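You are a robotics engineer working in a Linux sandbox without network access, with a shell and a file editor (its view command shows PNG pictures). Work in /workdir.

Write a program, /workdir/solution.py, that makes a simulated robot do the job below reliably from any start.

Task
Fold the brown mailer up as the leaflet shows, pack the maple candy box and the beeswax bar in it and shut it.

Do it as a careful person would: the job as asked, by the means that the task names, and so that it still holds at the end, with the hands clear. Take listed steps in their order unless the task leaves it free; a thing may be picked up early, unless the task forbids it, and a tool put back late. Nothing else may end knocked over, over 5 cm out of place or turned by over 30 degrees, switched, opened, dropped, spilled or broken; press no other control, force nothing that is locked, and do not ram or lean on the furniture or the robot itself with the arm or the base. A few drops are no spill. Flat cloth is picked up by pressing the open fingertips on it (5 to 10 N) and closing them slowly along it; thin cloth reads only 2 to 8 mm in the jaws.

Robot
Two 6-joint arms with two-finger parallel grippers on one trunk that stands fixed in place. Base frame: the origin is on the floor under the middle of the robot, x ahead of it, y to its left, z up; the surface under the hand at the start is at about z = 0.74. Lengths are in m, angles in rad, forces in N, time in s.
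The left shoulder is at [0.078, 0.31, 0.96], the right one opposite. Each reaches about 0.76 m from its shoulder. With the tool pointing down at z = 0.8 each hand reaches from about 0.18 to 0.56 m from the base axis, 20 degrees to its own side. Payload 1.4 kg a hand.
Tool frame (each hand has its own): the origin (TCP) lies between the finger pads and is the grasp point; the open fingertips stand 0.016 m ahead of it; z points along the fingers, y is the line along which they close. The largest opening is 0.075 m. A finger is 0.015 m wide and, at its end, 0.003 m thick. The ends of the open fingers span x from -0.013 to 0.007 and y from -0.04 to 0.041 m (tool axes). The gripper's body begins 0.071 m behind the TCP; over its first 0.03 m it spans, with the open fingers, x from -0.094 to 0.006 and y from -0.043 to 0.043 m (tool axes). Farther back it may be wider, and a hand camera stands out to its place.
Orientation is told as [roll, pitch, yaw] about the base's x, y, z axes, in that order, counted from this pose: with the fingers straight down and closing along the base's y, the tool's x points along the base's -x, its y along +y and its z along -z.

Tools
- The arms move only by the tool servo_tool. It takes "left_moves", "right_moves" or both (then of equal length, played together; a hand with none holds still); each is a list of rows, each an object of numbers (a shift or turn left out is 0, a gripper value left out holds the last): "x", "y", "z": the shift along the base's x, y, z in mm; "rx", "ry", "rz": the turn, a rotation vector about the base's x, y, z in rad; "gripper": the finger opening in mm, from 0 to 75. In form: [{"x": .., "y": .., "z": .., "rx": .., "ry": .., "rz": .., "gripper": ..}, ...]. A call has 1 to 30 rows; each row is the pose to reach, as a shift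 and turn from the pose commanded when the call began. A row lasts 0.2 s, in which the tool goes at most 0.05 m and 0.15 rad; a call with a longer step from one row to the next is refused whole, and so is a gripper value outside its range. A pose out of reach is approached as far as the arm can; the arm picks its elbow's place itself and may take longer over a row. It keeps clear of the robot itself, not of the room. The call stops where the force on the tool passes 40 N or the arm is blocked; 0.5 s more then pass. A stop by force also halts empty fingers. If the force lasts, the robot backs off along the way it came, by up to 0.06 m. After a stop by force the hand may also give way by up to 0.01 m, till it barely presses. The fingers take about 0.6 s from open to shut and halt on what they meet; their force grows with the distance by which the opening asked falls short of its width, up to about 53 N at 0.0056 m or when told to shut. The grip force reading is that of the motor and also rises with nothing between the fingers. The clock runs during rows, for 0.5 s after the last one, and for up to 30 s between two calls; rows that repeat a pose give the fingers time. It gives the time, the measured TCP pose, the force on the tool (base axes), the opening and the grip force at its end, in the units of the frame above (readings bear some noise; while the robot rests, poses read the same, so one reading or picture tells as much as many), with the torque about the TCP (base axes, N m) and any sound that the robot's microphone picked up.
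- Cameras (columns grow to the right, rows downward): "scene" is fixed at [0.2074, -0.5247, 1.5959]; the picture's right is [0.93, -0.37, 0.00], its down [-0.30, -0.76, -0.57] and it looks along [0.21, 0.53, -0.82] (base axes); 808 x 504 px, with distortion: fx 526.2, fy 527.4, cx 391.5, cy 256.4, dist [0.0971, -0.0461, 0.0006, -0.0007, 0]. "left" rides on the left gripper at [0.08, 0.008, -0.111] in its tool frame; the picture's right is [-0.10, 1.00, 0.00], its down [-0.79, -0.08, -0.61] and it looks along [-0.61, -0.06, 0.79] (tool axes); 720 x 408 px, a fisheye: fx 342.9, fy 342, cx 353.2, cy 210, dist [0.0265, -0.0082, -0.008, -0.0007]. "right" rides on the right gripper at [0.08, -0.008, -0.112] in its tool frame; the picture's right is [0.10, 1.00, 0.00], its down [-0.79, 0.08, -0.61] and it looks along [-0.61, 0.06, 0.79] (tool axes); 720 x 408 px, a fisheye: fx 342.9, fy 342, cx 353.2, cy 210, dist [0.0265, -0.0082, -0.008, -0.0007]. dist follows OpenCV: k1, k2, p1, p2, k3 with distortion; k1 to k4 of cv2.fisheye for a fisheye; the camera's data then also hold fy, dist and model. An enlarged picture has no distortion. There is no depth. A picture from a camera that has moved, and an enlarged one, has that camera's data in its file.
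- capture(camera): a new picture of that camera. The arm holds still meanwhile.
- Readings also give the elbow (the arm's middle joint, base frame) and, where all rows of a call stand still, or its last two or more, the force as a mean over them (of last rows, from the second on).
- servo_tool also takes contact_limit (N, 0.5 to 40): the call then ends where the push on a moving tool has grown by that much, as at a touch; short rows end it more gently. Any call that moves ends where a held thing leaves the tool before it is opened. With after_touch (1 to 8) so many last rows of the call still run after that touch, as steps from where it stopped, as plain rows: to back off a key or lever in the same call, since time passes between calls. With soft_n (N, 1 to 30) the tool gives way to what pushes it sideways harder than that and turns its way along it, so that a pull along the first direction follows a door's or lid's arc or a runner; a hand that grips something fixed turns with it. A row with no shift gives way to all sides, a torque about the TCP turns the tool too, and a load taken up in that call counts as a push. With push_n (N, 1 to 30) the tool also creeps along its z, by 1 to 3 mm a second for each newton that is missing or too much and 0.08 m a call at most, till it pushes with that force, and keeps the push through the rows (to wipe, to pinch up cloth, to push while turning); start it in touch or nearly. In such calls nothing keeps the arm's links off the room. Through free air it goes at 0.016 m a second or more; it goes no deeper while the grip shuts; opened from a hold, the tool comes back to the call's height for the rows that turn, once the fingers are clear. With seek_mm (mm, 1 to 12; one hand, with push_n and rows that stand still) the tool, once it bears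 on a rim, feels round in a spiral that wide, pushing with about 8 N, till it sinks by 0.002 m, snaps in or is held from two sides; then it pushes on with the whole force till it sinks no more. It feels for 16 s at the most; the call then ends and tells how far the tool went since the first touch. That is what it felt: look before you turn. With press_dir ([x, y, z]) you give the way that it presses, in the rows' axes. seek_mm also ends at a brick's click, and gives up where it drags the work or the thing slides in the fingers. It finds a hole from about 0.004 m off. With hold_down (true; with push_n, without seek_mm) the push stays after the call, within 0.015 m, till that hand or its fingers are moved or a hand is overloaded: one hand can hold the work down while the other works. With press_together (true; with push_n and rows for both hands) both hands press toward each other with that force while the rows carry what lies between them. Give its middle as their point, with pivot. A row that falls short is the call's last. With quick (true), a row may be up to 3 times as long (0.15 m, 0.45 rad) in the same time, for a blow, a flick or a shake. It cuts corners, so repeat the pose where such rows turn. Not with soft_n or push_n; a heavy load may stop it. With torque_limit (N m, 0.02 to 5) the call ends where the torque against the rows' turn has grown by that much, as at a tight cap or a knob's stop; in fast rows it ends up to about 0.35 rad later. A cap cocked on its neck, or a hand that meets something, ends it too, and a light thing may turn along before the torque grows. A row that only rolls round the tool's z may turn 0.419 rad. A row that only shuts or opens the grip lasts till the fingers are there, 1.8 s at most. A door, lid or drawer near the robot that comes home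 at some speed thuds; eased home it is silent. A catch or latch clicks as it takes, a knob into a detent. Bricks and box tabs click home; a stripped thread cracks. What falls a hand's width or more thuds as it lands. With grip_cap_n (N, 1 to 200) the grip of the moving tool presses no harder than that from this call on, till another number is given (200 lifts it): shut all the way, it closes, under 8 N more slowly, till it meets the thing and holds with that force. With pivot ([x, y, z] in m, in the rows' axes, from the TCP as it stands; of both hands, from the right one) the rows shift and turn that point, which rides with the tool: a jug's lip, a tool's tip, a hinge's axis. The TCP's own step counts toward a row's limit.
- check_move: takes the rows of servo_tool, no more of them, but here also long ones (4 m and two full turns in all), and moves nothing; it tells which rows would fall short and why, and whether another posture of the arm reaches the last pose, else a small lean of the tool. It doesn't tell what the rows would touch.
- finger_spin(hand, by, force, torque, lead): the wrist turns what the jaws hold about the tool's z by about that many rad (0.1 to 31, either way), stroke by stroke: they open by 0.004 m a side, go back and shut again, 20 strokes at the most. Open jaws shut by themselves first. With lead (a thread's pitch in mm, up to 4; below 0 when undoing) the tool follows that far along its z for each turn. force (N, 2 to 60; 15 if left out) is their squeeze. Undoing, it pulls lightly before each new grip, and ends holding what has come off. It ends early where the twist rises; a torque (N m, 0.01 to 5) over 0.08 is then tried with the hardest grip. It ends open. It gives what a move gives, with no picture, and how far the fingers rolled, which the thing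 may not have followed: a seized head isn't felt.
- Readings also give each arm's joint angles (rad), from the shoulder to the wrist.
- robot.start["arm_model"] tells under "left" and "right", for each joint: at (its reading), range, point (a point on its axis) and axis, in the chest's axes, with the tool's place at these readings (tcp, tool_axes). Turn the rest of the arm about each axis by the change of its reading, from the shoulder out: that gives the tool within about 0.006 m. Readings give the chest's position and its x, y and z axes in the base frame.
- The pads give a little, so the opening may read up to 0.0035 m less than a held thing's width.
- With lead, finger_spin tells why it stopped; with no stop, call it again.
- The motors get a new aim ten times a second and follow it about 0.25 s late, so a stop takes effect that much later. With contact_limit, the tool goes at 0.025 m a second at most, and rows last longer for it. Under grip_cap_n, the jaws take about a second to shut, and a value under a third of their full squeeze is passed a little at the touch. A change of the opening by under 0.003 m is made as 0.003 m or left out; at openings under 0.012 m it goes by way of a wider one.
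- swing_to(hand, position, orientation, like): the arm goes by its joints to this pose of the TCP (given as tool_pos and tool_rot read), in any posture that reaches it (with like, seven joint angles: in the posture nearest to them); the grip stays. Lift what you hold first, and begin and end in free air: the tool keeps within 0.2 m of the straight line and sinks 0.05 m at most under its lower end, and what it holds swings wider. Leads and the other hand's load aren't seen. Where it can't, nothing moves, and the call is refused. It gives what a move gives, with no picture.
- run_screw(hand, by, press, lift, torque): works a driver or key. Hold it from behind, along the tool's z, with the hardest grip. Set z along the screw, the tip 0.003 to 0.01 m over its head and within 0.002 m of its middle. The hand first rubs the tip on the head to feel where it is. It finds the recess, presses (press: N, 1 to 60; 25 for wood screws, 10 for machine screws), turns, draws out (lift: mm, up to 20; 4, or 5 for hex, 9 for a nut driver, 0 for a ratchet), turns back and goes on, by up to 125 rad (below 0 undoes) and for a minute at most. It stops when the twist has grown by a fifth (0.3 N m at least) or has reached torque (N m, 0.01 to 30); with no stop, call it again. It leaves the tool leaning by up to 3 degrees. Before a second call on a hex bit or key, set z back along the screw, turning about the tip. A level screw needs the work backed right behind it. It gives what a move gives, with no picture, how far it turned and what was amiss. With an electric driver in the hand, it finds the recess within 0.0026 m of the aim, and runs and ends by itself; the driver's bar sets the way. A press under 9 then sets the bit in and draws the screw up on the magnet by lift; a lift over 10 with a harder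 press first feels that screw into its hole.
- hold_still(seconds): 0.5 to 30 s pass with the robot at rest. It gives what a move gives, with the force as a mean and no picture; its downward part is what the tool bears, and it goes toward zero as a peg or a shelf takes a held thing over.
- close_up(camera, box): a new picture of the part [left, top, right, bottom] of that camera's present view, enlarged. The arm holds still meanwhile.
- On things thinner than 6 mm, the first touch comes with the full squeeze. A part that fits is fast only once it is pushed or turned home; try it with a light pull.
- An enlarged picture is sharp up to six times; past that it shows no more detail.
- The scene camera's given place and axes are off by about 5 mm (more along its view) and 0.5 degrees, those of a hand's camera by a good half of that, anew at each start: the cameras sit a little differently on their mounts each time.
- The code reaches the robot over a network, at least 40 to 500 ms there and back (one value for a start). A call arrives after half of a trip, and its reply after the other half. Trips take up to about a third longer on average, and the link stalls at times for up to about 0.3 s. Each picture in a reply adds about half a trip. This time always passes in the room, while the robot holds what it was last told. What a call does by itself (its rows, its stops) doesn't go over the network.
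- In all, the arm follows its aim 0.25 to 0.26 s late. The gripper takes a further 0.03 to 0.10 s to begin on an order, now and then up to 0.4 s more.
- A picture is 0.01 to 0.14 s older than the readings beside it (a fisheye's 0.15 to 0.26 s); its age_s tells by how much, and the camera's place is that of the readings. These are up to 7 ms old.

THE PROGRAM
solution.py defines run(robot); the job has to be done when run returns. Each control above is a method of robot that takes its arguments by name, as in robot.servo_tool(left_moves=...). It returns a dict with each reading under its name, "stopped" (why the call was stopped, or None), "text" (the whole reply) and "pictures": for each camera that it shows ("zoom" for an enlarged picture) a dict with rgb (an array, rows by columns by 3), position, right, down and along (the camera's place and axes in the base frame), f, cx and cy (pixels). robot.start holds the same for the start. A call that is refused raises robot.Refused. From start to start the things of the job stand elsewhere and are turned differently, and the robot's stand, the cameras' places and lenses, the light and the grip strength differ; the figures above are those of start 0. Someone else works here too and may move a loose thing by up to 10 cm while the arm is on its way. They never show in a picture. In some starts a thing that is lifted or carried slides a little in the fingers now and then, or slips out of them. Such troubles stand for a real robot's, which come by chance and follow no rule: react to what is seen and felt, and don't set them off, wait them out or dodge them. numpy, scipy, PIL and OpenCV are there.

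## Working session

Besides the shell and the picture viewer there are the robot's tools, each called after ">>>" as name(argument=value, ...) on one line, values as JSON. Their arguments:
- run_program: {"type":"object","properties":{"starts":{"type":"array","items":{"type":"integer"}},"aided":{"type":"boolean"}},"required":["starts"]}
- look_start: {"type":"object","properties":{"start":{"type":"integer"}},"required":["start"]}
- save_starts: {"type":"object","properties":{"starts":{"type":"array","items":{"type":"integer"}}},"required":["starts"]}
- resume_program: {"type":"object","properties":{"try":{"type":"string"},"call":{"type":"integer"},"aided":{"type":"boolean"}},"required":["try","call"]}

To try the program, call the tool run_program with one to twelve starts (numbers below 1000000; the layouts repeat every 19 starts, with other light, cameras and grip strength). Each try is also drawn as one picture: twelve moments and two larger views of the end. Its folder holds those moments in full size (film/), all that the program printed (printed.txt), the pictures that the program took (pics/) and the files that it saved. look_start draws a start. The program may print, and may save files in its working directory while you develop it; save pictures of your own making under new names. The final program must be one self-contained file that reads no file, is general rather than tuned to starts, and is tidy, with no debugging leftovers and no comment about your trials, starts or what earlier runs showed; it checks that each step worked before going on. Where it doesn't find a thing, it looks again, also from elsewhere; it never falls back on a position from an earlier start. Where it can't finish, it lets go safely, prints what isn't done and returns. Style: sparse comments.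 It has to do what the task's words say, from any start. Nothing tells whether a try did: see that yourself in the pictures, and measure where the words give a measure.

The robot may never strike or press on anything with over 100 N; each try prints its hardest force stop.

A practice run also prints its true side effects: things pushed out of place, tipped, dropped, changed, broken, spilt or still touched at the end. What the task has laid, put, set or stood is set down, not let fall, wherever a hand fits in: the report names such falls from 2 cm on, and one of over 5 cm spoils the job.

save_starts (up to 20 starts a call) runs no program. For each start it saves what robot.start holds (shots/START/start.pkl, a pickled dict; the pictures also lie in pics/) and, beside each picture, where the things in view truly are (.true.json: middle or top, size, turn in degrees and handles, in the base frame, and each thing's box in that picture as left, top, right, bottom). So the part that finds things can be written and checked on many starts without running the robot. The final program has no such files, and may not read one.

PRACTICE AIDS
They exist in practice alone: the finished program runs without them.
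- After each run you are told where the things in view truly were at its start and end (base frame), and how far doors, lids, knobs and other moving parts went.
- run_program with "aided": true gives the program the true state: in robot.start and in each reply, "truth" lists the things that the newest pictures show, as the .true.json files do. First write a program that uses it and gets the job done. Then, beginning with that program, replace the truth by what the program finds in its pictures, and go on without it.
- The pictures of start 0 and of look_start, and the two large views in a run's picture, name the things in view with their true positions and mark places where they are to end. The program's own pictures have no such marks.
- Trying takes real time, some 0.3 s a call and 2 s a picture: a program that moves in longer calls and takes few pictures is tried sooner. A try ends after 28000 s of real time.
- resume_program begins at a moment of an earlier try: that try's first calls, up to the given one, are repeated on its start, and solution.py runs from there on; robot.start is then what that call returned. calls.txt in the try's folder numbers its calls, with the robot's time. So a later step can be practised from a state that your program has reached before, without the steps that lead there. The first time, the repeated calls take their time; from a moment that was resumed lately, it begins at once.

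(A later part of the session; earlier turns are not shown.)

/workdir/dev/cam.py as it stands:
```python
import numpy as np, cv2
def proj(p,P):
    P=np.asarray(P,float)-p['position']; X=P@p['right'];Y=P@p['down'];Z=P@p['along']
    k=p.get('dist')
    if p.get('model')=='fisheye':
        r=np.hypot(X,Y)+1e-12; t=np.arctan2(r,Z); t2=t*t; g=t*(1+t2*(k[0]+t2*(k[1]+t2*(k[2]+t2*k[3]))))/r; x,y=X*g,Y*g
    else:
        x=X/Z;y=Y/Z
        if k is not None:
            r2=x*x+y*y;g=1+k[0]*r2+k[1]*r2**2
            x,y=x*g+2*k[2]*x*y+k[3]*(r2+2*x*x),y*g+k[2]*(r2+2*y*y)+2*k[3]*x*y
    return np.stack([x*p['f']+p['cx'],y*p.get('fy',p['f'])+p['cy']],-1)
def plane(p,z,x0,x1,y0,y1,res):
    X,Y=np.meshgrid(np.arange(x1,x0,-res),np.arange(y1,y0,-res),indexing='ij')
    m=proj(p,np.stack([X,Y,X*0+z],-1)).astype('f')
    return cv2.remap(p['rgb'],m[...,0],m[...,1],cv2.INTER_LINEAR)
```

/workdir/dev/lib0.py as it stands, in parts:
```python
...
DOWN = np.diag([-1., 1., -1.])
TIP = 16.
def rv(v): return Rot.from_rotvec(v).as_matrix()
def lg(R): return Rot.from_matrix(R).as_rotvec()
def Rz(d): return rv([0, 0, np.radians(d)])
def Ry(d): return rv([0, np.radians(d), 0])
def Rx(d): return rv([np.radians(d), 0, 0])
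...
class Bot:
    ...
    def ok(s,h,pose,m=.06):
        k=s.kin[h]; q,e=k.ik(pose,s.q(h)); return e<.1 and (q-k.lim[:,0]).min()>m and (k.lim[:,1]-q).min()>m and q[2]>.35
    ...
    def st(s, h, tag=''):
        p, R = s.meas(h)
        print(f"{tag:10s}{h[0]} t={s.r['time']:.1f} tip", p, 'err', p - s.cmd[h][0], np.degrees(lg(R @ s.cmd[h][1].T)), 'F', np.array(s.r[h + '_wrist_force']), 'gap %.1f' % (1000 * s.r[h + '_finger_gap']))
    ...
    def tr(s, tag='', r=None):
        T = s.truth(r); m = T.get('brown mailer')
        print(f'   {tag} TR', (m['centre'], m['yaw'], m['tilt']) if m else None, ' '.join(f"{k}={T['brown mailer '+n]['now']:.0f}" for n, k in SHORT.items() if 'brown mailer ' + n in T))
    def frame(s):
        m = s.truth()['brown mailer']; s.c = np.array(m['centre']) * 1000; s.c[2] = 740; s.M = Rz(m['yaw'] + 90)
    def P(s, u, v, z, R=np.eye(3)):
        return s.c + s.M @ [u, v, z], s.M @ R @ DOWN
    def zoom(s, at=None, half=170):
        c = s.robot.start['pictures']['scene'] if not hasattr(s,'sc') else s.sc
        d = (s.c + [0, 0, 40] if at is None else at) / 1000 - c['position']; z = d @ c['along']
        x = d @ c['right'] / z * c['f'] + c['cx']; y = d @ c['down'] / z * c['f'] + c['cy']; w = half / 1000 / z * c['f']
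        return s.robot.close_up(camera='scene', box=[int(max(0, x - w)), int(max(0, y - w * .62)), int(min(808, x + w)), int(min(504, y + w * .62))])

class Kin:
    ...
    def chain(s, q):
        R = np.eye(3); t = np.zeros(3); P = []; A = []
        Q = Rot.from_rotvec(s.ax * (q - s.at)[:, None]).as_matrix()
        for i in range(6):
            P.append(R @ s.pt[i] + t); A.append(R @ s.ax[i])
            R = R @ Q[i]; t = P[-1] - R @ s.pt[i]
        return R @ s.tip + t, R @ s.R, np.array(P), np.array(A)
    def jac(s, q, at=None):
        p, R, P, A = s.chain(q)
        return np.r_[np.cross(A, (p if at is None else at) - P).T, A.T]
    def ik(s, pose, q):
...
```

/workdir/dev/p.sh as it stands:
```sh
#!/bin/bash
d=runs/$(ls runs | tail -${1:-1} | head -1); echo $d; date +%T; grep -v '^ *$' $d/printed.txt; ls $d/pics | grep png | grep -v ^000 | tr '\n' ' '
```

View /workdir/dev/a.png

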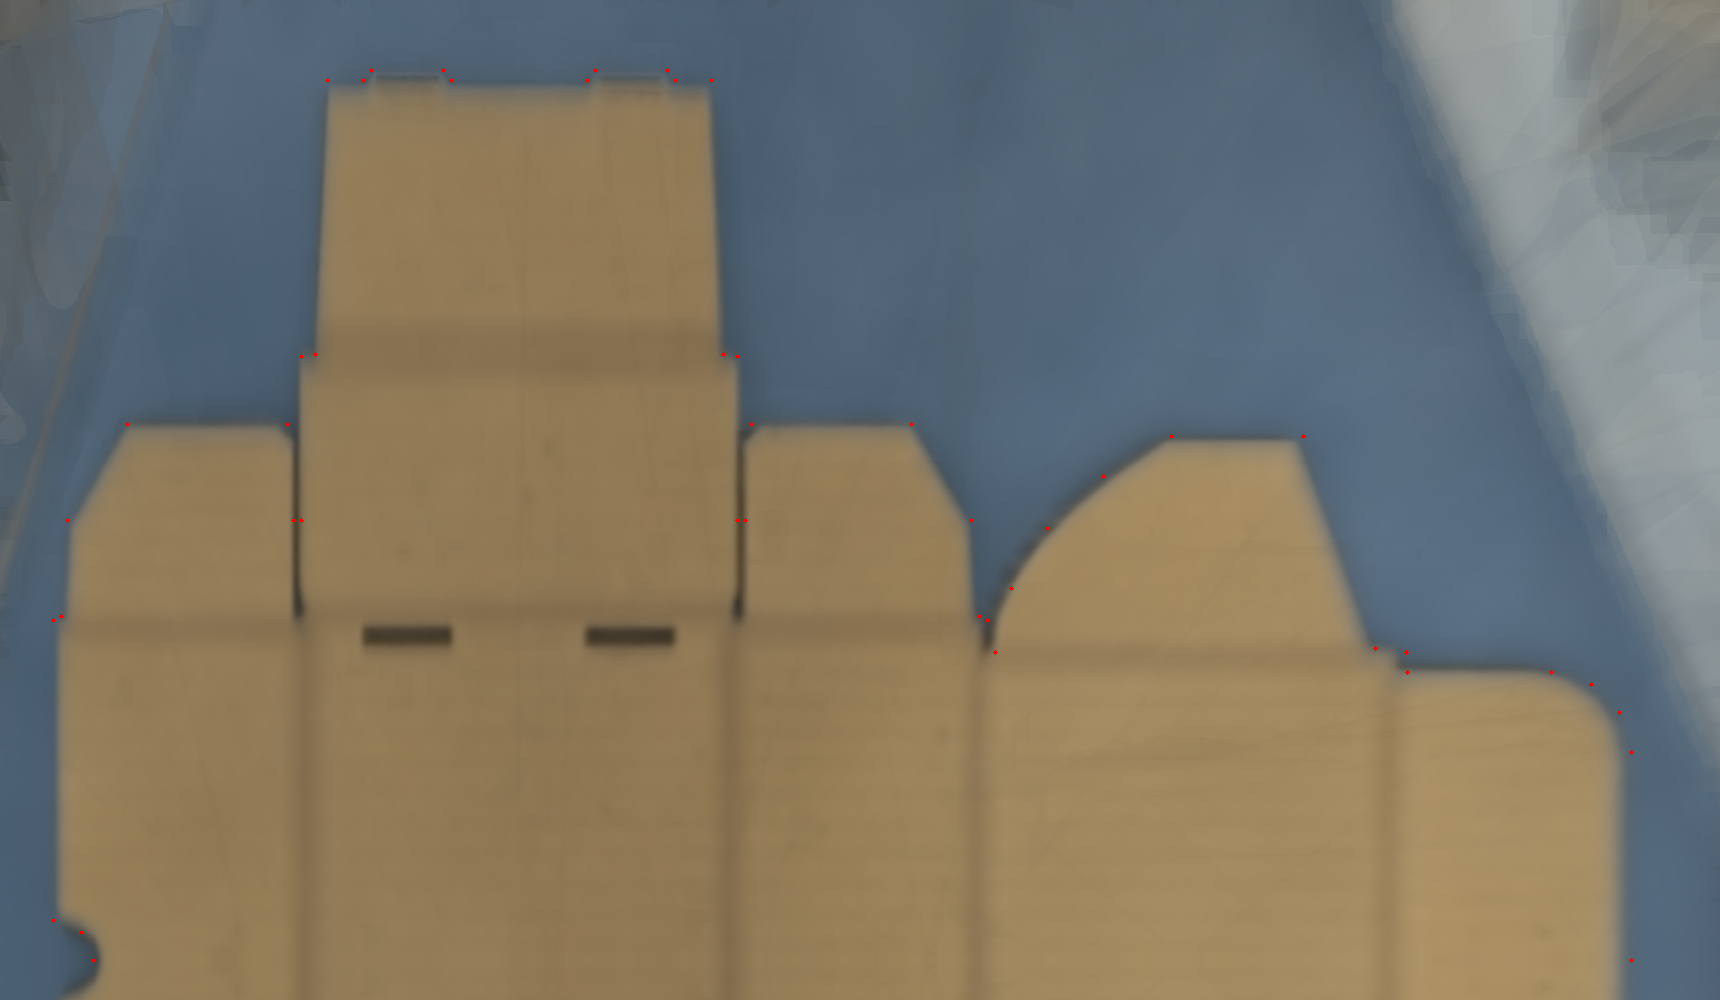

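```bash
cd /workdir && cat > dev/lib1.py <<'EOF'
KP=np.array([80,80,80,10,10,10.]); FR=np.array([5,20,13,15,12,12])*1e-3
class Bot1(Bot):
    def __init__(s,robot):
        super().__init__(robot)
        s.qd={h:s.q(h) for h in s.cmd}; s.sg={h:np.zeros(6) for h in s.cmd}; s.F={h:np.zeros(3) for h in s.cmd}; s.gap={h:75 for h in s.cmd}
        s.sent={h:s.kin[h].chain(s.kin[h].at)[:2] for h in s.cmd}
    def go(s,left=None,right=None,step=30,rstep=.11,grip=None,wait=0,F={},**kw):
        paths = {h: (p if isinstance(p, list) else [p]) for h, p in (('left', left), ('right', right)) if p is not None}
        rows = {h: [] for h in paths}
        for k in range(max(len(p) for p in paths.values())):
            tg = {h: p[min(k, len(p) - 1)] for h, p in paths.items()}; cur=s.cmd
            Fs={h:np.array(tg[h][2] if len(tg[h])>2 else F.get(h,(0,0,0)),float) for h in tg}
            n = max(1, int(np.ceil(max(max(np.linalg.norm(tg[h][0] - cur[h][0]) / step, np.linalg.norm(lg(tg[h][1] @ cur[h][1].T)) / rstep,np.linalg.norm(Fs[h]-s.F[h])/3) for h in tg))))
            for h in tg:
                w = lg(tg[h][1] @ cur[h][1].T); K=s.kin[h]
                for i in range(1,n+1):
                    q,e=K.ik((cur[h][0] + (tg[h][0] - cur[h][0]) * i / n, rv(w * i / n) @ cur[h][1]),s.qd[h])
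                    if e>1: print('   ik',h,e)
                    s.sg[h]=np.clip(s.sg[h]+(q-s.qd[h])/.002,-1,1); s.qd[h]=q
                    f=s.F[h]+(Fs[h]-s.F[h])*i/n
                    rows[h].append(K.chain(q+FR*s.sg[h]+K.jac(q)[:3].T@f/1000/KP)[:2])
                cur[h]=tg[h][:2]; s.F[h]=Fs[h]
        for h in rows: rows[h] += [rows[h][-1]] * wait
        for a in range(0, len(next(iter(rows.values()))), 30):
            args = {}
            for h in rows:
                p0, R0 = s.sent[h]; out = []
                for p, R in rows[h][a:a + 30]:
                    row = dict(zip(('x', 'y', 'z', 'rx', 'ry', 'rz'), map(float, np.r_[(p - R[:, 2] * TIP) - (p0 - R0[:, 2] * TIP), lg(R @ R0.T)])))
                    g = grip.get(h) if isinstance(grip, dict) else grip
                    if g is not None: row['gripper'] = g
                    out.append(row)
                args[h + '_moves'] = out; s.sent[h]=rows[h][a:a + 30][-1]
            s.r = s.robot.servo_tool(**args, **kw)
            s.log.append(({h:(s.qd[h],s.sg[h],s.F[h],h in rows) for h in s.qd},{k:v for k,v in s.r.items() if k!='pictures'}))
            extra=[l for l in s.r['text'].split('\n') if not l.startswith(('time','left_','right_','chest','left joints','right joints','stops so'))]
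            if extra: print('   !!', extra)
            if s.r['stopped']: raise RuntimeError('stopped')
EOF
cat > dev/e6.py <<'EOF'
def run(robot):
    b=Bot1(robot); shots=[]
    try: main(robot,b,shots)
    except Exception as e:
        import traceback; print(traceback.format_exc())
    pickle.dump((robot.start['arm_model'],b.log),open('log.pkl','wb'))
    pickle.dump(shots,open('shots.pkl','wb'))
    print(' '*2500)
def main(robot,b,shots):
    b.frame(); P=b.P; rng=np.random.default_rng(1)
    park={'left':(np.array([330,520,900.]),DOWN),'right':(np.array([330,-400,900.]),DOWN)}
    b.go(**park,grip=30)
    b.zoom(P(80,0,0)[0],380)
    for u,v in ((-70,100),(0,170),(80,100),(170,90),(250,30),(-80,0)): b.zoom(P(u,v,0)[0],115)
    cam=robot.start['pictures']['scene']['position']*1000
    tip=np.array([540,330,960.]); d=tip-[80,0,-20]-cam; d/=np.linalg.norm(d); z=np.array([1,0,0.]); z=np.array([1,.6,0.]); z-=d*(z@d); z/=np.linalg.norm(z); print(z,d)
    for R in (np.c_[d,np.cross(z,d),z],np.c_[np.cross(d,z),d,z]):
        print(b.ok('left',(tip,R)))
        b.go(left=(tip,R)); b.st('left'); shots.append(('shape',b.log[-1],b.zoom(tip-z*110,200)['pictures']['zoom'])); shots.append(('shape',b.log[-1],b.zoom(tip-z*40,85)['pictures']['zoom']))
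    b.go(**park)
    for h,sg in (('left',1),('right',-1)):
        n=0
        while n<12:
            pose=P(rng.uniform(-60,100),sg*rng.uniform(-20,200),rng.uniform(25,90),Rx(-sg*rng.uniform(-15,45))@Ry(rng.uniform(-30,20))@Rz(-sg*rng.uniform(-20,100)))
            if not b.ok(h,pose,.15): continue
            n+=1
            b.go(**{h:pose},wait=2); b.st(h)
            r=robot.capture(camera=h); shots.append((h,b.log[-1],r['pictures'][h]))
            b.go(**{h:(pose[0]+rng.uniform(-10,10,3)+[0,0,3],pose[1])},step=4); b.st(h,'small')
        b.go(**{h:park[h]})
    RL=Rx(-25)@Rz(-90)
    gap=60
    def Q(u,z,tilt,F=0):
        R=Ry(-tilt)@Rz(90); o=R@[0,-gap/2,0]
        return P(u+o[0],-45,z+o[2],R)+(b.M@[F,0,0],)
    b.go(left=P(20,50,100,RL),right=Q(-130,60,22),grip={'left':50,'right':gap})
    b.go(left=P(20,50,3,RL),right=Q(-130,0,22),step=12); b.st('left'); b.st('right')
    b.go(left=P(20,50,3,RL),F={'left':[0,0,-22]}); b.st('left')
    for u,z,F in ((-116,1,0),(-112,2,2),(-112,8,2),(-110,14,2),(-108,22,2),(-100,32,1)):
        b.go(right=Q(u,z,22,F),step=3); b.st('right'); b.tr()
    def A(a,r=48): return Q(-54-r*np.cos(np.radians(a)),r*np.sin(np.radians(a)),np.interp(a,[50,130],[22,5]))
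    for a in (45,70,90,110,130,145):
        b.go(right=[A(x) for x in range(45,a+1,5)]); b.tr(f'at {a}'); b.st('right')
        if a==110: b.zoom()
        b.go(right=[A(x) for x in range(a,20,-10)]); b.tr('released')
        b.r=robot.hold_still(seconds=3); b.tr('later')
    b.r=robot.hold_still(seconds=20); b.tr('later')
    b.zoom()
EOF
cat dev/lib0.py dev/lib1.py dev/e6.py > solution.py
```

```text
(no output)
```

>>> run_program(starts=[4], aided=true)

```text
start 4: the program ran to its end; ended at 4 s after 9 calls; force stops 0; side effects: none; picture: runs/009_start4/film.png
truly, at the start (base frame, m): brown mailer middle [0.419, 0.02, 0.741], turned -72.0 degrees; maple candy box middle [0.542, 0.26, 0.749], turned -105.0 degrees; brown mailer inside top [0.423, 0.021, 0.743], turned -72.0 degrees; beeswax bar middle [0.485, -0.336, 0.748], turned 107.0 degrees; brown mailer right front ear middle [0.372, -0.109, 0.741], turned to -0.0 degrees (shut 90.0, open 0.0); brown mailer front wall middle [0.338, -0.006, 0.741], turned to 0.0 degrees (shut 90.0, open 0.0); brown mailer right outer wall middle [0.455, -0.094, 0.741], turned to -0.0 degrees (shut 90.0, open 0.0); brown mailer right wall top middle [0.466, -0.128, 0.741], turned to 0.0 degrees (shut 90.0, open 0.0); brown mailer right inner wall middle [0.476, -0.16, 0.741], turned to 0.0 degrees (shut 90.0, open 0.0); brown mailer left front ear middle [0.306, 0.098, 0.741], turned to -0.0 degrees (shut 90.0, open 0.0); brown mailer right back ear middle [0.532, -0.058, 0.741], turned to 0.0 degrees (shut 90.0, open 0.0); brown mailer back wall middle [0.5, 0.046, 0.741], turned to -0.0 degrees (shut 90.0, open 0.0); brown mailer left outer wall middle [0.382, 0.134, 0.741], turned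 to -0.0 degrees (shut 90.0, open 0.0); brown mailer left inner wall middle [0.361, 0.2, 0.741], turned to 0.0 degrees (shut 90.0, open 0.0); brown mailer left wall top middle [0.372, 0.167, 0.741], turned to 0.0 degrees (shut 90.0, open 0.0); brown mailer right lid wing middle [0.611, -0.024, 0.741], turned to 0.0 degrees (shut 90.0, open 0.0)
truly, at the end (base frame, m): brown mailer middle [0.419, 0.02, 0.741], turned -72.0 degrees; maple candy box middle [0.542, 0.26, 0.749], turned -105.0 degrees; brown mailer inside top [0.423, 0.021, 0.743], turned -72.0 degrees; beeswax bar middle [0.485, -0.336, 0.748], turned 107.0 degrees; brown mailer right inner wall middle [0.476, -0.16, 0.741], turned to 0.0 degrees (shut 90.0, open 0.0); brown mailer right front ear middle [0.372, -0.109, 0.741], turned to -0.0 degrees (shut 90.0, open 0.0); brown mailer right wall top middle [0.466, -0.128, 0.741], turned to 0.0 degrees (shut 90.0, open 0.0); brown mailer left inner wall middle [0.361, 0.2, 0.741], turned to 0.0 degrees (shut 90.0, open 0.0); brown mailer right outer wall middle [0.455, -0.094, 0.741], turned to -0.0 degrees (shut 90.0, open 0.0); brown mailer left wall top middle [0.372, 0.167, 0.741], turned to 0.0 degrees (shut 90.0, open 0.0); brown mailer left outer wall middle [0.382, 0.134, 0.741], turned to -0.0 degrees (shut 90.0, open 0.0); brown mailer left back ear middle [0.466, 0.149, 0.741], turned to 0.0 degrees (shut 90.0, open 0.0); brown mailer front wall middle [0.338, -0.006, 0.741], turned to 0.0 degrees (shut 90.0, open 0.0); brown mailer right back ear middle [0.532, -0.058, 0.741], turned to 0.0 degrees (shut 90.0, open 0.0); brown mailer left lid wing middle [0.55, 0.167, 0.741], turned to 0.0 degrees (shut 90.0, open 0.0)
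truly, parts that move: brown mailer right front ear turns from 90 (shut) to 0 (open) degrees: -0 at the start, -0 to -0 on the way, -0 at the end; brown mailer front wall turns from 90 (shut) to 0 (open) degrees: 0 at the start, 0 to 0 on the way, 0 at the end; brown mailer right outer wall turns from 90 (shut) to 0 (open) degrees: -0 at the start, -0 to -0 on the way, -0 at the end; brown mailer right wall top turns from 90 (shut) to 0 (open) degrees: 0 at the start, 0 to 0 on the way, 0 at the end; brown mailer right inner wall turns from 90 (shut) to 0 (open) degrees: 0 at the start, 0 to 0 on the way, 0 at the end; brown mailer left front ear turns from 90 (shut) to 0 (open) degrees: -0 at the start, -0 to -0 on the way, -0 at the end; brown mailer right back ear turns from 90 (shut) to 0 (open) degrees: 0 at the start, 0 to 0 on the way, 0 at the end; brown mailer back wall turns from 90 (shut) to 0 (open) degrees: -0 at the start, -0 to -0 on the way, -0 at the end
```

```bash
cd /workdir && dev/p.sh | sed -E 's/ [A-Za-z]+=-?0\b//g; s/  +/ /g' > /tmp/o; head -22 /tmp/o | cut -c1-90; tail -n +55 /tmp/o
```

```text
runs/009_start4
08:37:36
[0.8 0.5 0.1] [ 0.3 -0.3 -0.9]
True
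Traceback (most recent call last):
 File "solution.py", line 139, in run
 try: main(robot,b,shots)
 ~~~~^^^^^^^^^^^^^^^
 File "solution.py", line 155, in main
 b.go(left=(tip,R)); b.st('left'); shots.append(('shape',b.log[-1],b.zoom(tip-z*110,200)['
 ~~~~^^^^^^^^^^^^^^
 File "solution.py", line 132, in go
 s.r = s.robot.servo_tool(**args, **kw)
 ~~~~~~~~~~~~~~~~~~^^^^^^^^^^^^^^
Refused: row 1 steps farther than a row can; nothing moved
002_zoom.png 003_zoom.png 004_zoom.png 005_zoom.png 006_zoom.png 007_zoom.png 008_zoom.png
```

```bash
cd /workdir && python3 - <<'EOF'
s=open('dev/lib1.py').read()
s=s.replace("        for h in rows: rows[h] += [rows[h][-1]] * wait\n","""        fine={h:[s.sent[h]] for h in rows}
        for i in range(len(next(iter(rows.values())))):
            n=int(max(max(np.linalg.norm(rows[h][i][0]-fine[h][-1][0])/46,np.linalg.norm(lg(rows[h][i][1]@fine[h][-1][1].T))/.14) for h in rows))+1
            for h in rows:
                p,R=fine[h][-1]; w=lg(rows[h][i][1]@R.T)
                fine[h]+=[(p+(rows[h][i][0]-p)*k/n,rv(w*k/n)@R) for k in range(1,n+1)]
        rows={h:v[1:]+[v[-1]]*wait for h,v in fine.items()}
""")
open('dev/lib1.py','w').write(s)
s=open('dev/e6.py').read()
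s=s.replace("    b.zoom(P(80,0,0)[0],380)\n","").replace("    for u,v in ((-70,100),(0,170),(80,100),(170,90),(250,30),(-80,0)): b.zoom(P(u,v,0)[0],115)\n","")
open('dev/e6.py','w').write(s)
EOF
cat dev/lib0.py dev/lib1.py dev/e6.py > solution.py
```

```text
(no output)
```

>>> run_program(starts=[4], aided=true)

```text
start 4: the program ran to its end; ended at 219 s after 112 calls; force stops 0; side effects: gift box is still touched; picture: runs/010_start4/film.png
truly, at the start (base frame, m): brown mailer middle [0.419, 0.02, 0.741], turned -72.0 degrees; maple candy box middle [0.542, 0.26, 0.749], turned -105.0 degrees; brown mailer inside top [0.423, 0.021, 0.743], turned -72.0 degrees; beeswax bar middle [0.485, -0.336, 0.748], turned 107.0 degrees; brown mailer right front ear middle [0.372, -0.109, 0.741], turned to -0.0 degrees (shut 90.0, open 0.0); brown mailer front wall middle [0.338, -0.006, 0.741], turned to 0.0 degrees (shut 90.0, open 0.0); brown mailer right outer wall middle [0.455, -0.094, 0.741], turned to -0.0 degrees (shut 90.0, open 0.0); brown mailer right wall top middle [0.466, -0.128, 0.741], turned to 0.0 degrees (shut 90.0, open 0.0); brown mailer right inner wall middle [0.476, -0.16, 0.741], turned to 0.0 degrees (shut 90.0, open 0.0); brown mailer left front ear middle [0.306, 0.098, 0.741], turned to -0.0 degrees (shut 90.0, open 0.0); brown mailer right back ear middle [0.532, -0.058, 0.741], turned to 0.0 degrees (shut 90.0, open 0.0); brown mailer back wall middle [0.5, 0.046, 0.741], turned to -0.0 degrees (shut 90.0, open 0.0); brown mailer left outer wall middle [0.382, 0.134, 0.741], turned to -0.0 degrees (shut 90.0, open 0.0); brown mailer left inner wall middle [0.361, 0.2, 0.741], turned to 0.0 degrees (shut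 90.0, open 0.0); brown mailer left wall top middle [0.372, 0.167, 0.741], turned to 0.0 degrees (shut 90.0, open 0.0); brown mailer right lid wing middle [0.611, -0.024, 0.741], turned to 0.0 degrees (shut 90.0, open 0.0)
truly, at the end (base frame, m): brown mailer middle [0.421, 0.02, 0.742], turned -72.0 degrees; maple candy box middle [0.542, 0.26, 0.749], turned -105.0 degrees; brown mailer inside top [0.425, 0.021, 0.743], turned -72.0 degrees; beeswax bar middle [0.485, -0.336, 0.748], turned 107.0 degrees; brown mailer left outer wall middle [0.384, 0.134, 0.742], turned to 0.0 degrees (shut 90.0, open 0.0); brown mailer left back ear middle [0.467, 0.149, 0.742], turned to 0.0 degrees (shut 90.0, open 0.0); brown mailer front wall middle [0.34, -0.007, 0.742], turned to -0.0 degrees (shut 90.0, open 0.0); brown mailer right front ear middle [0.375, -0.11, 0.742], turned to 0.0 degrees (shut 90.0, open 0.0); brown mailer left wall top middle [0.373, 0.167, 0.742], turned to -0.0 degrees (shut 90.0, open 0.0); brown mailer back wall middle [0.502, 0.046, 0.741], turned to 0.0 degrees (shut 90.0, open 0.0); brown mailer left front ear middle [0.307, 0.097, 0.742], turned to 0.0 degrees (shut 90.0, open 0.0); brown mailer left inner wall middle [0.362, 0.2, 0.742], turned to -0.0 degrees (shut 90.0, open 0.0); brown mailer right outer wall middle [0.458, -0.094, 0.742], turned to 0.0 degrees (shut 90.0, open 0.0); brown mailer left lid wing middle [0.551, 0.168, 0.742], turned to 0.0 degrees (shut 90.0, open 0.0); brown mailer lid middle [0.582, 0.072, 0.742], turned to -0.0 degrees (shut 90.0, open 0.0); brown mailer right wall top middle [0.469, -0.127, 0.742], turned to -0.0 degrees (shut 90.0, open 0.0)
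truly, parts that move: brown mailer right front ear turns from 90 (shut) to 0 (open) degrees: -0 at the start, -0 to -0 on the way, 0 at the end; brown mailer front wall turns from 90 (shut) to 0 (open) degrees: 0 at the start, 0 to 0 on the way, -0 at the end; brown mailer right outer wall turns from 90 (shut) to 0 (open) degrees: -0 at the start, -0 to 0.1 on the way, 0 at the end; brown mailer right wall top turns from 90 (shut) to 0 (open) degrees: 0 at the start, 0 to 0 on the way, -0 at the end; brown mailer right inner wall turns from 90 (shut) to 0 (open) degrees: 0 at the start, 0 to 0 on the way, -0 at the end; brown mailer left front ear turns from 90 (shut) to 0 (open) degrees: -0 at the start, -0 to -0 on the way, 0 at the end; brown mailer right back ear turns from 90 (shut) to 0 (open) degrees: 0 at the start, 0 to 0 on the way, 0 at the end; brown mailer back wall turns from 90 (shut) to 0 (open) degrees: -0 at the start, -0 to -0 on the way, 0 at the end
```

```bash
cd /workdir && dev/p.sh | sed -E 's/ [A-Za-z]+=-?0\b//g; s/  +/ /g' > /tmp/o; head -22 /tmp/o | cut -c1-90; tail -n +55 /tmp/o
```

```text
runs/010_start4
08:41:44
[0.8 0.5 0.1] [ 0.3 -0.3 -0.9]
True
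 l t=6.8 tip [539.9 327.5 948.2] err [ -0.1 -2.5 -11.8] [ 0.3 2.8 -1.3] F [-1.6 0.3 -0.2] 
False
 ik left 1.650488405723877
 ik left 6.907049037165393
 ik left 12.240142920332346
 ik left 17.55209796792542
 ik left 22.740929120341548
 ik left 27.70240802677813
 ik left 32.332500725340196
 ik left 36.530292883523884
 ik left 40.20147386619385
 l t=10.8 tip [540.7 329.4 918.2] err [ 0.7 -0.6 -41.8] [ 2. 10.4 -0.2] F [-0.3 0.4 1.9] g
 ik left 35.76424181784796
 ik left 25.481623804398737
 ik left 9.037332555573471
 l t=20.7 tip [376.6 205.6 771.4] err [-4.8 -1. -2.9] [ 0.2 0.9 -0. ] F [0. 0. 1.9] gap 30
small l t=21.9 tip [387.4 205.6 777.3] err [-0.5 0.8 -1.1] [-0. 0.2 0.3] F [-1.3 0.3 1.1] 
 l t=24.5 tip [321.7 141.6 799.5] err [ 0.6 0.2 -0.5] [0.3 0.2 0.1] F [-2.4 1.6 -0.8] gap 
small r t=101.4 tip [453.1 -88.2 788.3] err [-0.9 -1.7 -0.2] [-0.3 0.2 -0.3] F [-3.5 -1.1 0.3] gap 30.4
 r t=104.2 tip [497.9 -34.7 778.3] err [-1.8 0.4 -0.3] [-0.3 0.2 0. ] F [-0.1 0. 0.6] gap 30.4
small r t=105.8 tip [510.9 -38.6 790.1] err [1.2 1.4 1.5] [-0.1 -0.4 0.1] F [-3. -0.1 0.2] gap 30.4
 r t=109.0 tip [447. -34. 795.5] err [-2. 1.2 -0.5] [-0.3 0.1 0. ] F [-2.5 -1.6 -0.3] gap 30.4
small r t=110.4 tip [445.4 -32.2 798.8] err [-1.3 -2.8 -2.4] [-0.3 0.3 -0.2] F [-1.5 -2.1 0.8] gap 30.4
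 r t=112.8 tip [ 431.5 -180.6 800.1] err [-1.2 -3.4 0. ] [-0.3 0.2 -0.6] F [-2.3 0.7 0.7] gap 30.4
small r t=114.4 tip [ 419.6 -184.2 805.2] err [-3.8 -0.7 -1.4] [-0.1 0.8 -0. ] F [ 2.5 0.5 -0.4] gap 30.4
 r t=117.5 tip [482.2 0.5 776. ] err [-1.5 2.4 2.3] [ 0.1 0.1 -0. ] F [-1.5 -2.8 1.3] gap 30.4
small r t=119.2 tip [484.7 -1.3 784.6] err [ 0.2 1.6 -1.3] [ 0.3 -0.3 -0.3] F [ 1.5 1.4 -0.7] gap 30.4
 r t=121.4 tip [396.5 -50.9 768.7] err [-1.7 -1.9 -2.3] [-0.4 0.4 0.1] F [ 2. 0.7 -0.3] gap 30.4
small r t=122.8 tip [392.7 -57.4 777.2] err [-1.3 -0.3 -1.7] [-0.2 -0. 0.2] F [ 1.7 1. -1.4] gap 30.4
 r t=125.1 tip [413.6 36.7 771.5] err [-2.2 1.3 1.2] [-0.2 -0. 0.2] F [-3. -2.4 -0.1] gap 30.4
small r t=126.4 tip [422.9 33.2 765.2] err [-0.6 1.4 1.5] [-0.1 -0.2 0. ] F [-2.7 -2.5 -0.1] gap 30.4
 l t=136.9 tip [419. 72.4 749.1] err [-3.6 -1.3 6.1] [ 0.2 0.4 -0.5] F [-0.6 2.1 5.9] gap 50.3
 r t=136.9 tip [333.3 -57.6 751. ] err [-2.4 -3.2 -0.2] [-1. 0.4 0.4] F [-1.7 0.2 4.3] gap 60.5
 l t=139.2 tip [412.5 75.7 741.1] err [-10.1 2. -1.9] [ 0.8 1.2 -0.7] F [-1.9 0.2 27.3] gap 50.1
 r t=140.8 tip [336.1 -58.7 749.7] err [-13. -8.7 -2.6] [-2.3 2.3 0.5] F [-4.8 -2.7 6.7] gap 60.6
 TR ([0.419, 0.02, 0.742], -72.0, 0)
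 r t=141.8 tip [346.6 -54.6 751.1] err [-6.3 -5.8 -2.1] [-1.1 1.2 0.3] F [-2.9 -1.6 1.9] gap 60.6
 TR ([0.42, 0.02, 0.742], -72.0, 0)
 r t=142.8 tip [351.4 -49.2 757.8] err [-1.5 -0.4 -1.4] [-0.3 0.5 0.3] F [-1.2 0.1 -1. ] gap 60.5
 TR ([0.42, 0.019, 0.742], -72.0, 0)
 r t=144.1 tip [362.1 -38.8 768.4] err [7.4 9.4 3.1] [ 1.8 -1.4 0.4] F [-1.9 0.3 -2.3] gap 60.5
 TR ([0.42, 0.019, 0.742], -72.0, 0)
 r t=145.3 tip [363.7 -37.4 776.8] err [ 7. 10.2 3.5] [ 1.9 -1.5 0.5] F [ 0.2 0.8 -1.3] gap 60.5
 TR ([0.42, 0.019, 0.742], -72.0, 0)
 r t=146.9 tip [366.7 -39.3 784.4] err [2.5 5.8 1.1] [ 0.9 -0.9 0.4] F [-1.2 -0.1 -1.4] gap 60.5
 TR ([0.42, 0.019, 0.742], -72.0, 0)
 at 45 TR ([0.42, 0.019, 0.742], -72.0, 0)
 r t=147.7 tip [376.1 -39.6 785.5] err [0.4 1.8 0.4] [ 0.6 -0.5 -0.1] F [-1.9 -1.4 0. ] gap 60.5
 released TR ([0.42, 0.019, 0.742], -72.0, 0)
 later TR ([0.42, 0.019, 0.742], -72.0, 0)
 at 70 TR ([0.42, 0.019, 0.742], -72.0, 0)
 r t=154.4 tip [376.2 -44.5 790.5] err [-16.9 -8.8 -3.8] [-2.3 3. 0.9] F [-6.4 -3.4 3.5] gap 60.1
 released TR ([0.42, 0.019, 0.742], -72.0, 0)
 later TR ([0.42, 0.019, 0.742], -72.0, 0)
 at 90 TR ([0.42, 0.02, 0.742], -72.0, 0)
 r t=162.2 tip [374.1 -44.8 795. ] err [-35.1 -14.4 0. ] [-4. 5.4 2.4] F [-10.4 -5.9 5.7] gap 59.5
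 released TR ([0.42, 0.02, 0.742], -72.0, 0)
 later TR ([0.421, 0.02, 0.742], -72.0, 0)
 !! ['right hand out of reach, approached as far as the arm can: row 11 (row 11: the arm would meet the other arm; short by 0.005 m and 0.017 rad)']
 at 110 TR ([0.421, 0.02, 0.742], -72.0, 0)
 r t=170.8 tip [374.1 -45.7 794.7] err [-51.2 -20.4 4.8] [-2.7 1.4 2.1] F [-10.2 -6.4 6.1] gap 59.5
 released TR ([0.421, 0.02, 0.742], -72.0, 0)
 later TR ([0.421, 0.02, 0.742], -72.0, 0)
 !! ['right hand out of reach, approached as far as the arm can: row 15 (row 15: the arm would meet the other arm; short by 0.003 m and 0.017 rad)', 'the right forearm leant on something, up to 5 N']
 at 130 TR ([0.421, 0.02, 0.742], -72.0, 0)
 r t=180.7 tip [378.2 -45.5 806.9] err [-61.1 -24.8 27.5] [-1.2 -3.7 2. ] F [-11.8 -7.1 10.4] gap 59.5
 !! ['the right forearm leant on something, up to 4 N']
 released TR ([0.421, 0.02, 0.742], -72.0, 0)
 later TR ([0.421, 0.02, 0.742], -72.0, 0)
 !! ['right hand out of reach, approached as far as the arm can: row 19 (row 19: the arm would meet the other arm; short by 0.004 m and 0.0 rad)', 'the right forearm leant on something, up to 21 N']
 at 145 TR ([0.421, 0.02, 0.742], -72.0, 0)
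 r t=191.6 tip [398.1 -35.9 813. ] err [-49.2 -17.8 42.9] [ 1.3 -8.4 0.8] F [-5.8 -2.1 20.4] gap 60.8
 !! ['the right forearm leant on something, up to 21 N']
 released TR ([0.421, 0.02, 0.742], -72.0, 0)
 later TR ([0.421, 0.02, 0.742], -72.0, 0)
 later TR ([0.421, 0.02, 0.742], -72.0, 0)
004_zoom.png 005_zoom.png 007_zoom.png 008_zoom.png 012_left.png 016_left.png 020_left.png 023_left.png 027_left.png 031_left.png 034_left.png 038_left.png 042_left.png 045_left.png 049_left.png 053_left.png 058_right.png 062_right.png 066_right.png 069_right.png 073_right.png 077_right.png 080_right.png 084_right.png 088_right.png 091_right.png 095_right.png 098_right.png 126_zoom.png 139_zoom.png 
```

```bash
cd /workdir && cat > dev/t.py <<'EOF'
import sys; sys.path.insert(0,'dev')
from lib0 import *
from cam import *
import glob
shots=pickle.load(open(glob.glob('runs/010*/**/shots.pkl',recursive=True)[0],'rb'))[:4]
out=[]
for i,(n,(c,r),p) in enumerate(shots):
    h='left'; R = Rot.from_euler('xyz', r[h + '_tool_rot']).as_matrix() @ DOWN; tip=np.array(r[h + '_tool_pos']) * 1000 + R[:, 2] * TIP
    im=(255*(p['rgb']/255.)**.55).astype('uint8').copy()
    f=lambda x,y,z:tuple(proj(p,(tip+R@[x,y,z])/1000).astype(int))
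    for z in range(0,-300,-20 if i%2 else -50):
        for a in range(-100,101,20 if i%2 else 50):
            cv2.circle(im,f(0,a,z) if i<2 else f(a,0,z),2,(255,0,0) if a==0 else (0,255,0),-1)
    out.append(cv2.resize(im,(808,500)))
    print(R.T@(p['position']*1000-tip))
cv2.imwrite('dev/a.png',np.vstack([np.hstack(out[:2]),np.hstack(out[2:])])[...,::-1])
EOF
python3 dev/t.py
```

```text
[-806.6   47.9  -99.5]
[-806.6   47.9  -99.5]
[-122.1 -815.2 -163.5]
[-122.1 -815.2 -163.5]
```

View /workdir/dev/a.png

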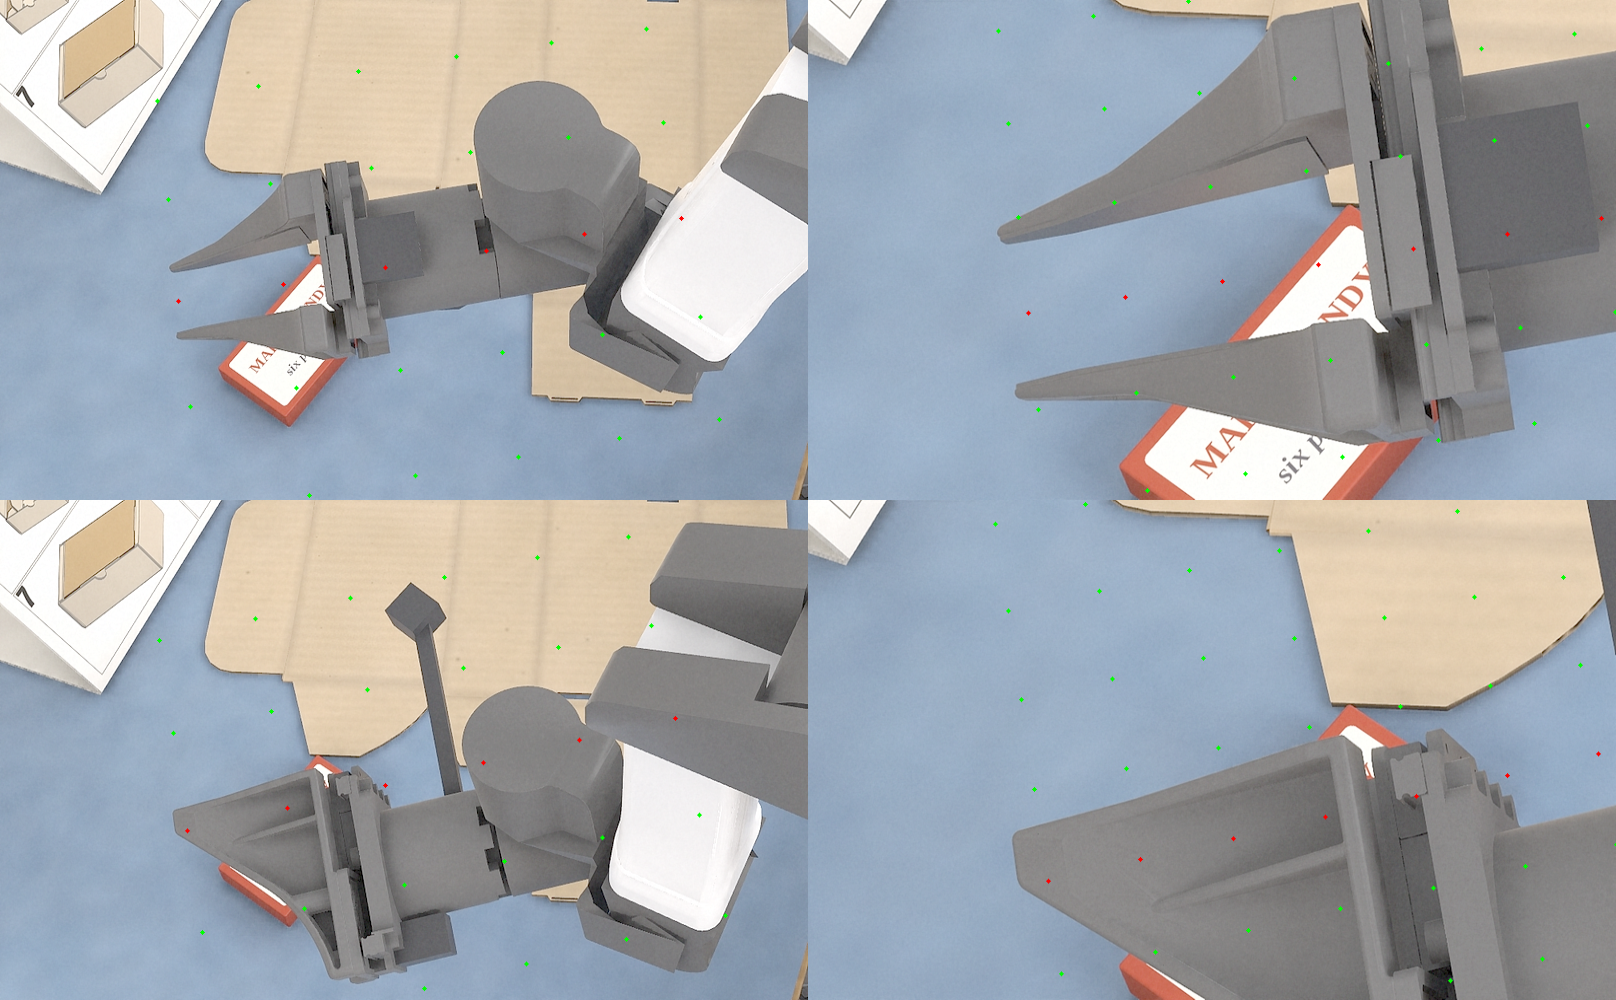

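```bash
cd /workdir && cat >> dev/cam.py <<'EOF'
def load(f):
    import json
    p={k:(np.array(v) if isinstance(v,list) else v) for k,v in json.load(open(f[:-4]+'.json')).items()}
    p['rgb']=cv2.imread(f)[...,::-1].copy(); return p
EOF
cat > dev/t.py <<'EOF'
import sys; sys.path.insert(0,'dev')
from lib0 import *
from cam import *
import glob
from scipy.optimize import least_squares
ps=[load(f) for f in sorted(glob.glob('runs/009*/pics/*zoom.png'))]
c0,a,_=pickle.load(open('dev/poses.pkl','rb'))[4]; c=c0*1000;c[2]=740;M=Rz(np.degrees(a))
U=np.arange(-130,300,.25);V=np.arange(-240,240,.25)
u,v=np.meshgrid(U,V,indexing='ij')
def rect(A):
    uu=u+A[0]+A[1]*u+A[2]*v+A[6]*u*u+A[7]*u*v; vv=v+A[3]+A[4]*u+A[5]*v+A[6]*u*v+A[7]*v*v
    out=None
    for p in ps:
        m=proj(p,(c+np.stack([uu,vv,u*0+2.8],-1)@M.T)/1000).astype('f'); im=cv2.remap(p['rgb'],m[...,0],m[...,1],cv2.INTER_CUBIC).astype('f')
        ok=(m[...,0]>2)&(m[...,1]>2)&(m[...,0]<p['rgb'].shape[1]-3)&(m[...,1]<p['rgb'].shape[0]-3)
        if out is None: out=im
        else: out[ok]=im[ok]*out[ok].mean()/im[ok].mean()
    return out
A=np.zeros(8)
cr=[(0,x,y) for x in (-54,54,117.1,221.6) for y in (-50,0,50)]+[(1,s*x,y) for s in (1,-1) for x,y in ((85,-85),(85,85),(88.3,0),(154.7,30),(154.7,-30),(77,150),(77,190))]
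for it in range(3):
    im=rect(A); g=im.sum(2); rows=[];e=[]
    for ax,x,y in cr:
        if ax==0: t=U; pr=g[:,abs(V-y)<15].mean(1)
        else: t=V; pr=g[abs(U-y)<12].mean(0)
        w=abs(t-x)<13; pr=pr[w];t=t[w]; pr=np.interp(t,[t[0],t[-1]],[pr[:8].mean(),pr[-8:].mean()])-pr; pr=np.maximum(pr-.4*pr.max(),0)
        e.append((pr*t).sum()/pr.sum()-x); rows.append([1,x,y,0,0,0,x*x,x*y] if ax==0 else [0,0,0,1,y,x,x*y,x*x])
    A+=np.linalg.lstsq(np.array(rows),np.array(e),rcond=None)[0]
print(np.array(e)); print(A.round(4).tolist())
m=((im[...,0]>im[...,2]*1.1)&(im[...,0]>.6*np.median(im[400:600,900:1000,0]))).astype('uint8')
cs,_=cv2.findContours(m,cv2.RETR_LIST,cv2.CHAIN_APPROX_NONE)
for k in sorted(cs,key=cv2.contourArea)[::-1][:8]:
    q=cv2.approxPolyDP(k,2.2,True)[:,0]; print([(float(U[j]),float(V[i])) for i,j in q][:120 if cv2.contourArea(k)>5e5 else 6])
EOF
python3 dev/t.py
```

```text
[-0.2 -0.2  0.1  0.2  0.1  0.5  0.1  0.1 -0.5  0.  -0.2  0.  -0.4 -0.2 -0.8  0.3  0.3  0.1  0.3  0.6  1.1  0.   0.9 -0.1 -0.6 -0.3]
[-1.5879, -0.0121, -0.0034, -5.1223, -0.0033, -0.0039, 0.0, -0.0]
[(-47.0, -218.5), (-40.25, -219.0), (-36.0, -221.5), (-35.25, -220.75), (-33.5, -221.5), (-32.0, -220.25), (-21.0, -220.25), (-20.75, -221.5), (-20.0, -221.5), (-16.75, -219.0), (-6.75, -218.75), (17.5, -219.0), (20.75, -221.25), (21.75, -219.75), (29.25, -219.5), (30.75, -220.25), (30.0, -221.25), (35.5, -221.25), (35.0, -220.25), (36.0, -219.75), (36.5, -221.25), (40.5, -218.75), (47.0, -218.75), (48.5, -217.5), (52.0, -152.25), (52.75, -151.5), (54.5, -151.75), (56.0, -148.5), (56.25, -94.0), (54.75, -89.0), (56.0, -85.0), (58.25, -86.25), (58.0, -130.75), (59.5, -133.0), (62.25, -134.75), (98.0, -134.75), (100.5, -133.25), (113.5, -110.5), (114.75, -102.5), (115.5, -86.25), (118.25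, -84.25), (118.5, -77.75), (119.25, -77.25), (121.0, -78.25), (121.75, -86.0), (124.75, -93.0), (131.5, -103.75), (141.75, -114.25), (154.75, -124.25), (165.75, -130.75), (195.75, -130.5), (197.5, -128.75), (215.25, -79.5), (216.75, -77.25), (222.0, -76.75), (223.25, -75.25), (223.25, -73.0), (225.25, -72.0), (256.75, -72.25), (266.5, -70.25), (273.0, -66.0), (277.5, -59.5), (279.75, -50.5), (279.75, 51.75), (278.25, 59.0), (273.75, 66.0), (266.0, 71.25), (258.0, 72.75), (223.75, 72.75), (223.75, 77.25), (222.75, 77.5), (222.25, 79.25), (216.25, 79.0), (197.25, 131.0), (165.5, 131.0), (151.5, 122.0), (139.0, 111.25), (139.0, 113.0), (136.25, 110.0), (138.25, 110.5), (134.75, 107.0), (134.5, 108.25), (135.75, 109.5), (133.0, 106.75), (134.0, 106.25), (130.0, 100.75), (129.0, 100.25), (129.5, 101.75), (126.75, 98.0), (128.5, 99.75), (128.0, 97.75), (125.0, 93.25), (125.25, 95.5), (124.0, 92.5), (124.75, 93.5), (125.0, 93.0), (122.0, 86.0), (121.0, 78.25), (118.5, 78.5), (118.75, 84.75), (117.5, 85.25), (117.25, 86.5), (116.0, 86.0), (115.5, 87.25), (114.25, 109.75), (99.75, 134.75), (62.25, 134.75), (58.25, 130.75), (58.25, 86.75), (57.75, 85.5), (55.5, 86.0), (54.75, 89.0), (56.25, 94.25), (56.25, 152.0), (55.75, 152.75), (52.0, 152.5), (49.25, 218.75), (40.0, 218.75), (37.75, 221.75), (20.75, 221.75)]
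[(146.25, 160.5), (192.25, 131.75), (242.25, 209.0), (242.0, 210.75), (198.5, 238.5), (193.5, 239.75)]
[(153.0, 162.0), (153.5, 164.25), (166.5, 184.5), (169.5, 187.75), (170.0, 187.25), (168.5, 185.0)]
[(261.25, -204.0), (250.25, -240.0), (290.0, -240.0)]
[(299.25, -114.25), (280.25, -135.5), (279.25, -139.0), (287.0, -186.5), (288.5, -189.25), (299.75, -202.25)]
[(299.0, -156.25), (299.75, -156.0), (299.75, -116.75), (287.75, -130.0), (287.75, -131.0), (288.75, -131.0)]
[(262.25, -198.75), (261.5, -202.0), (262.25, -201.75), (292.25, -239.0), (293.25, -240.0), (297.75, -240.0)]
[(-39.5, 79.0), (-39.25, 83.75), (-16.25, 83.5), (-16.5, 78.75)]
```

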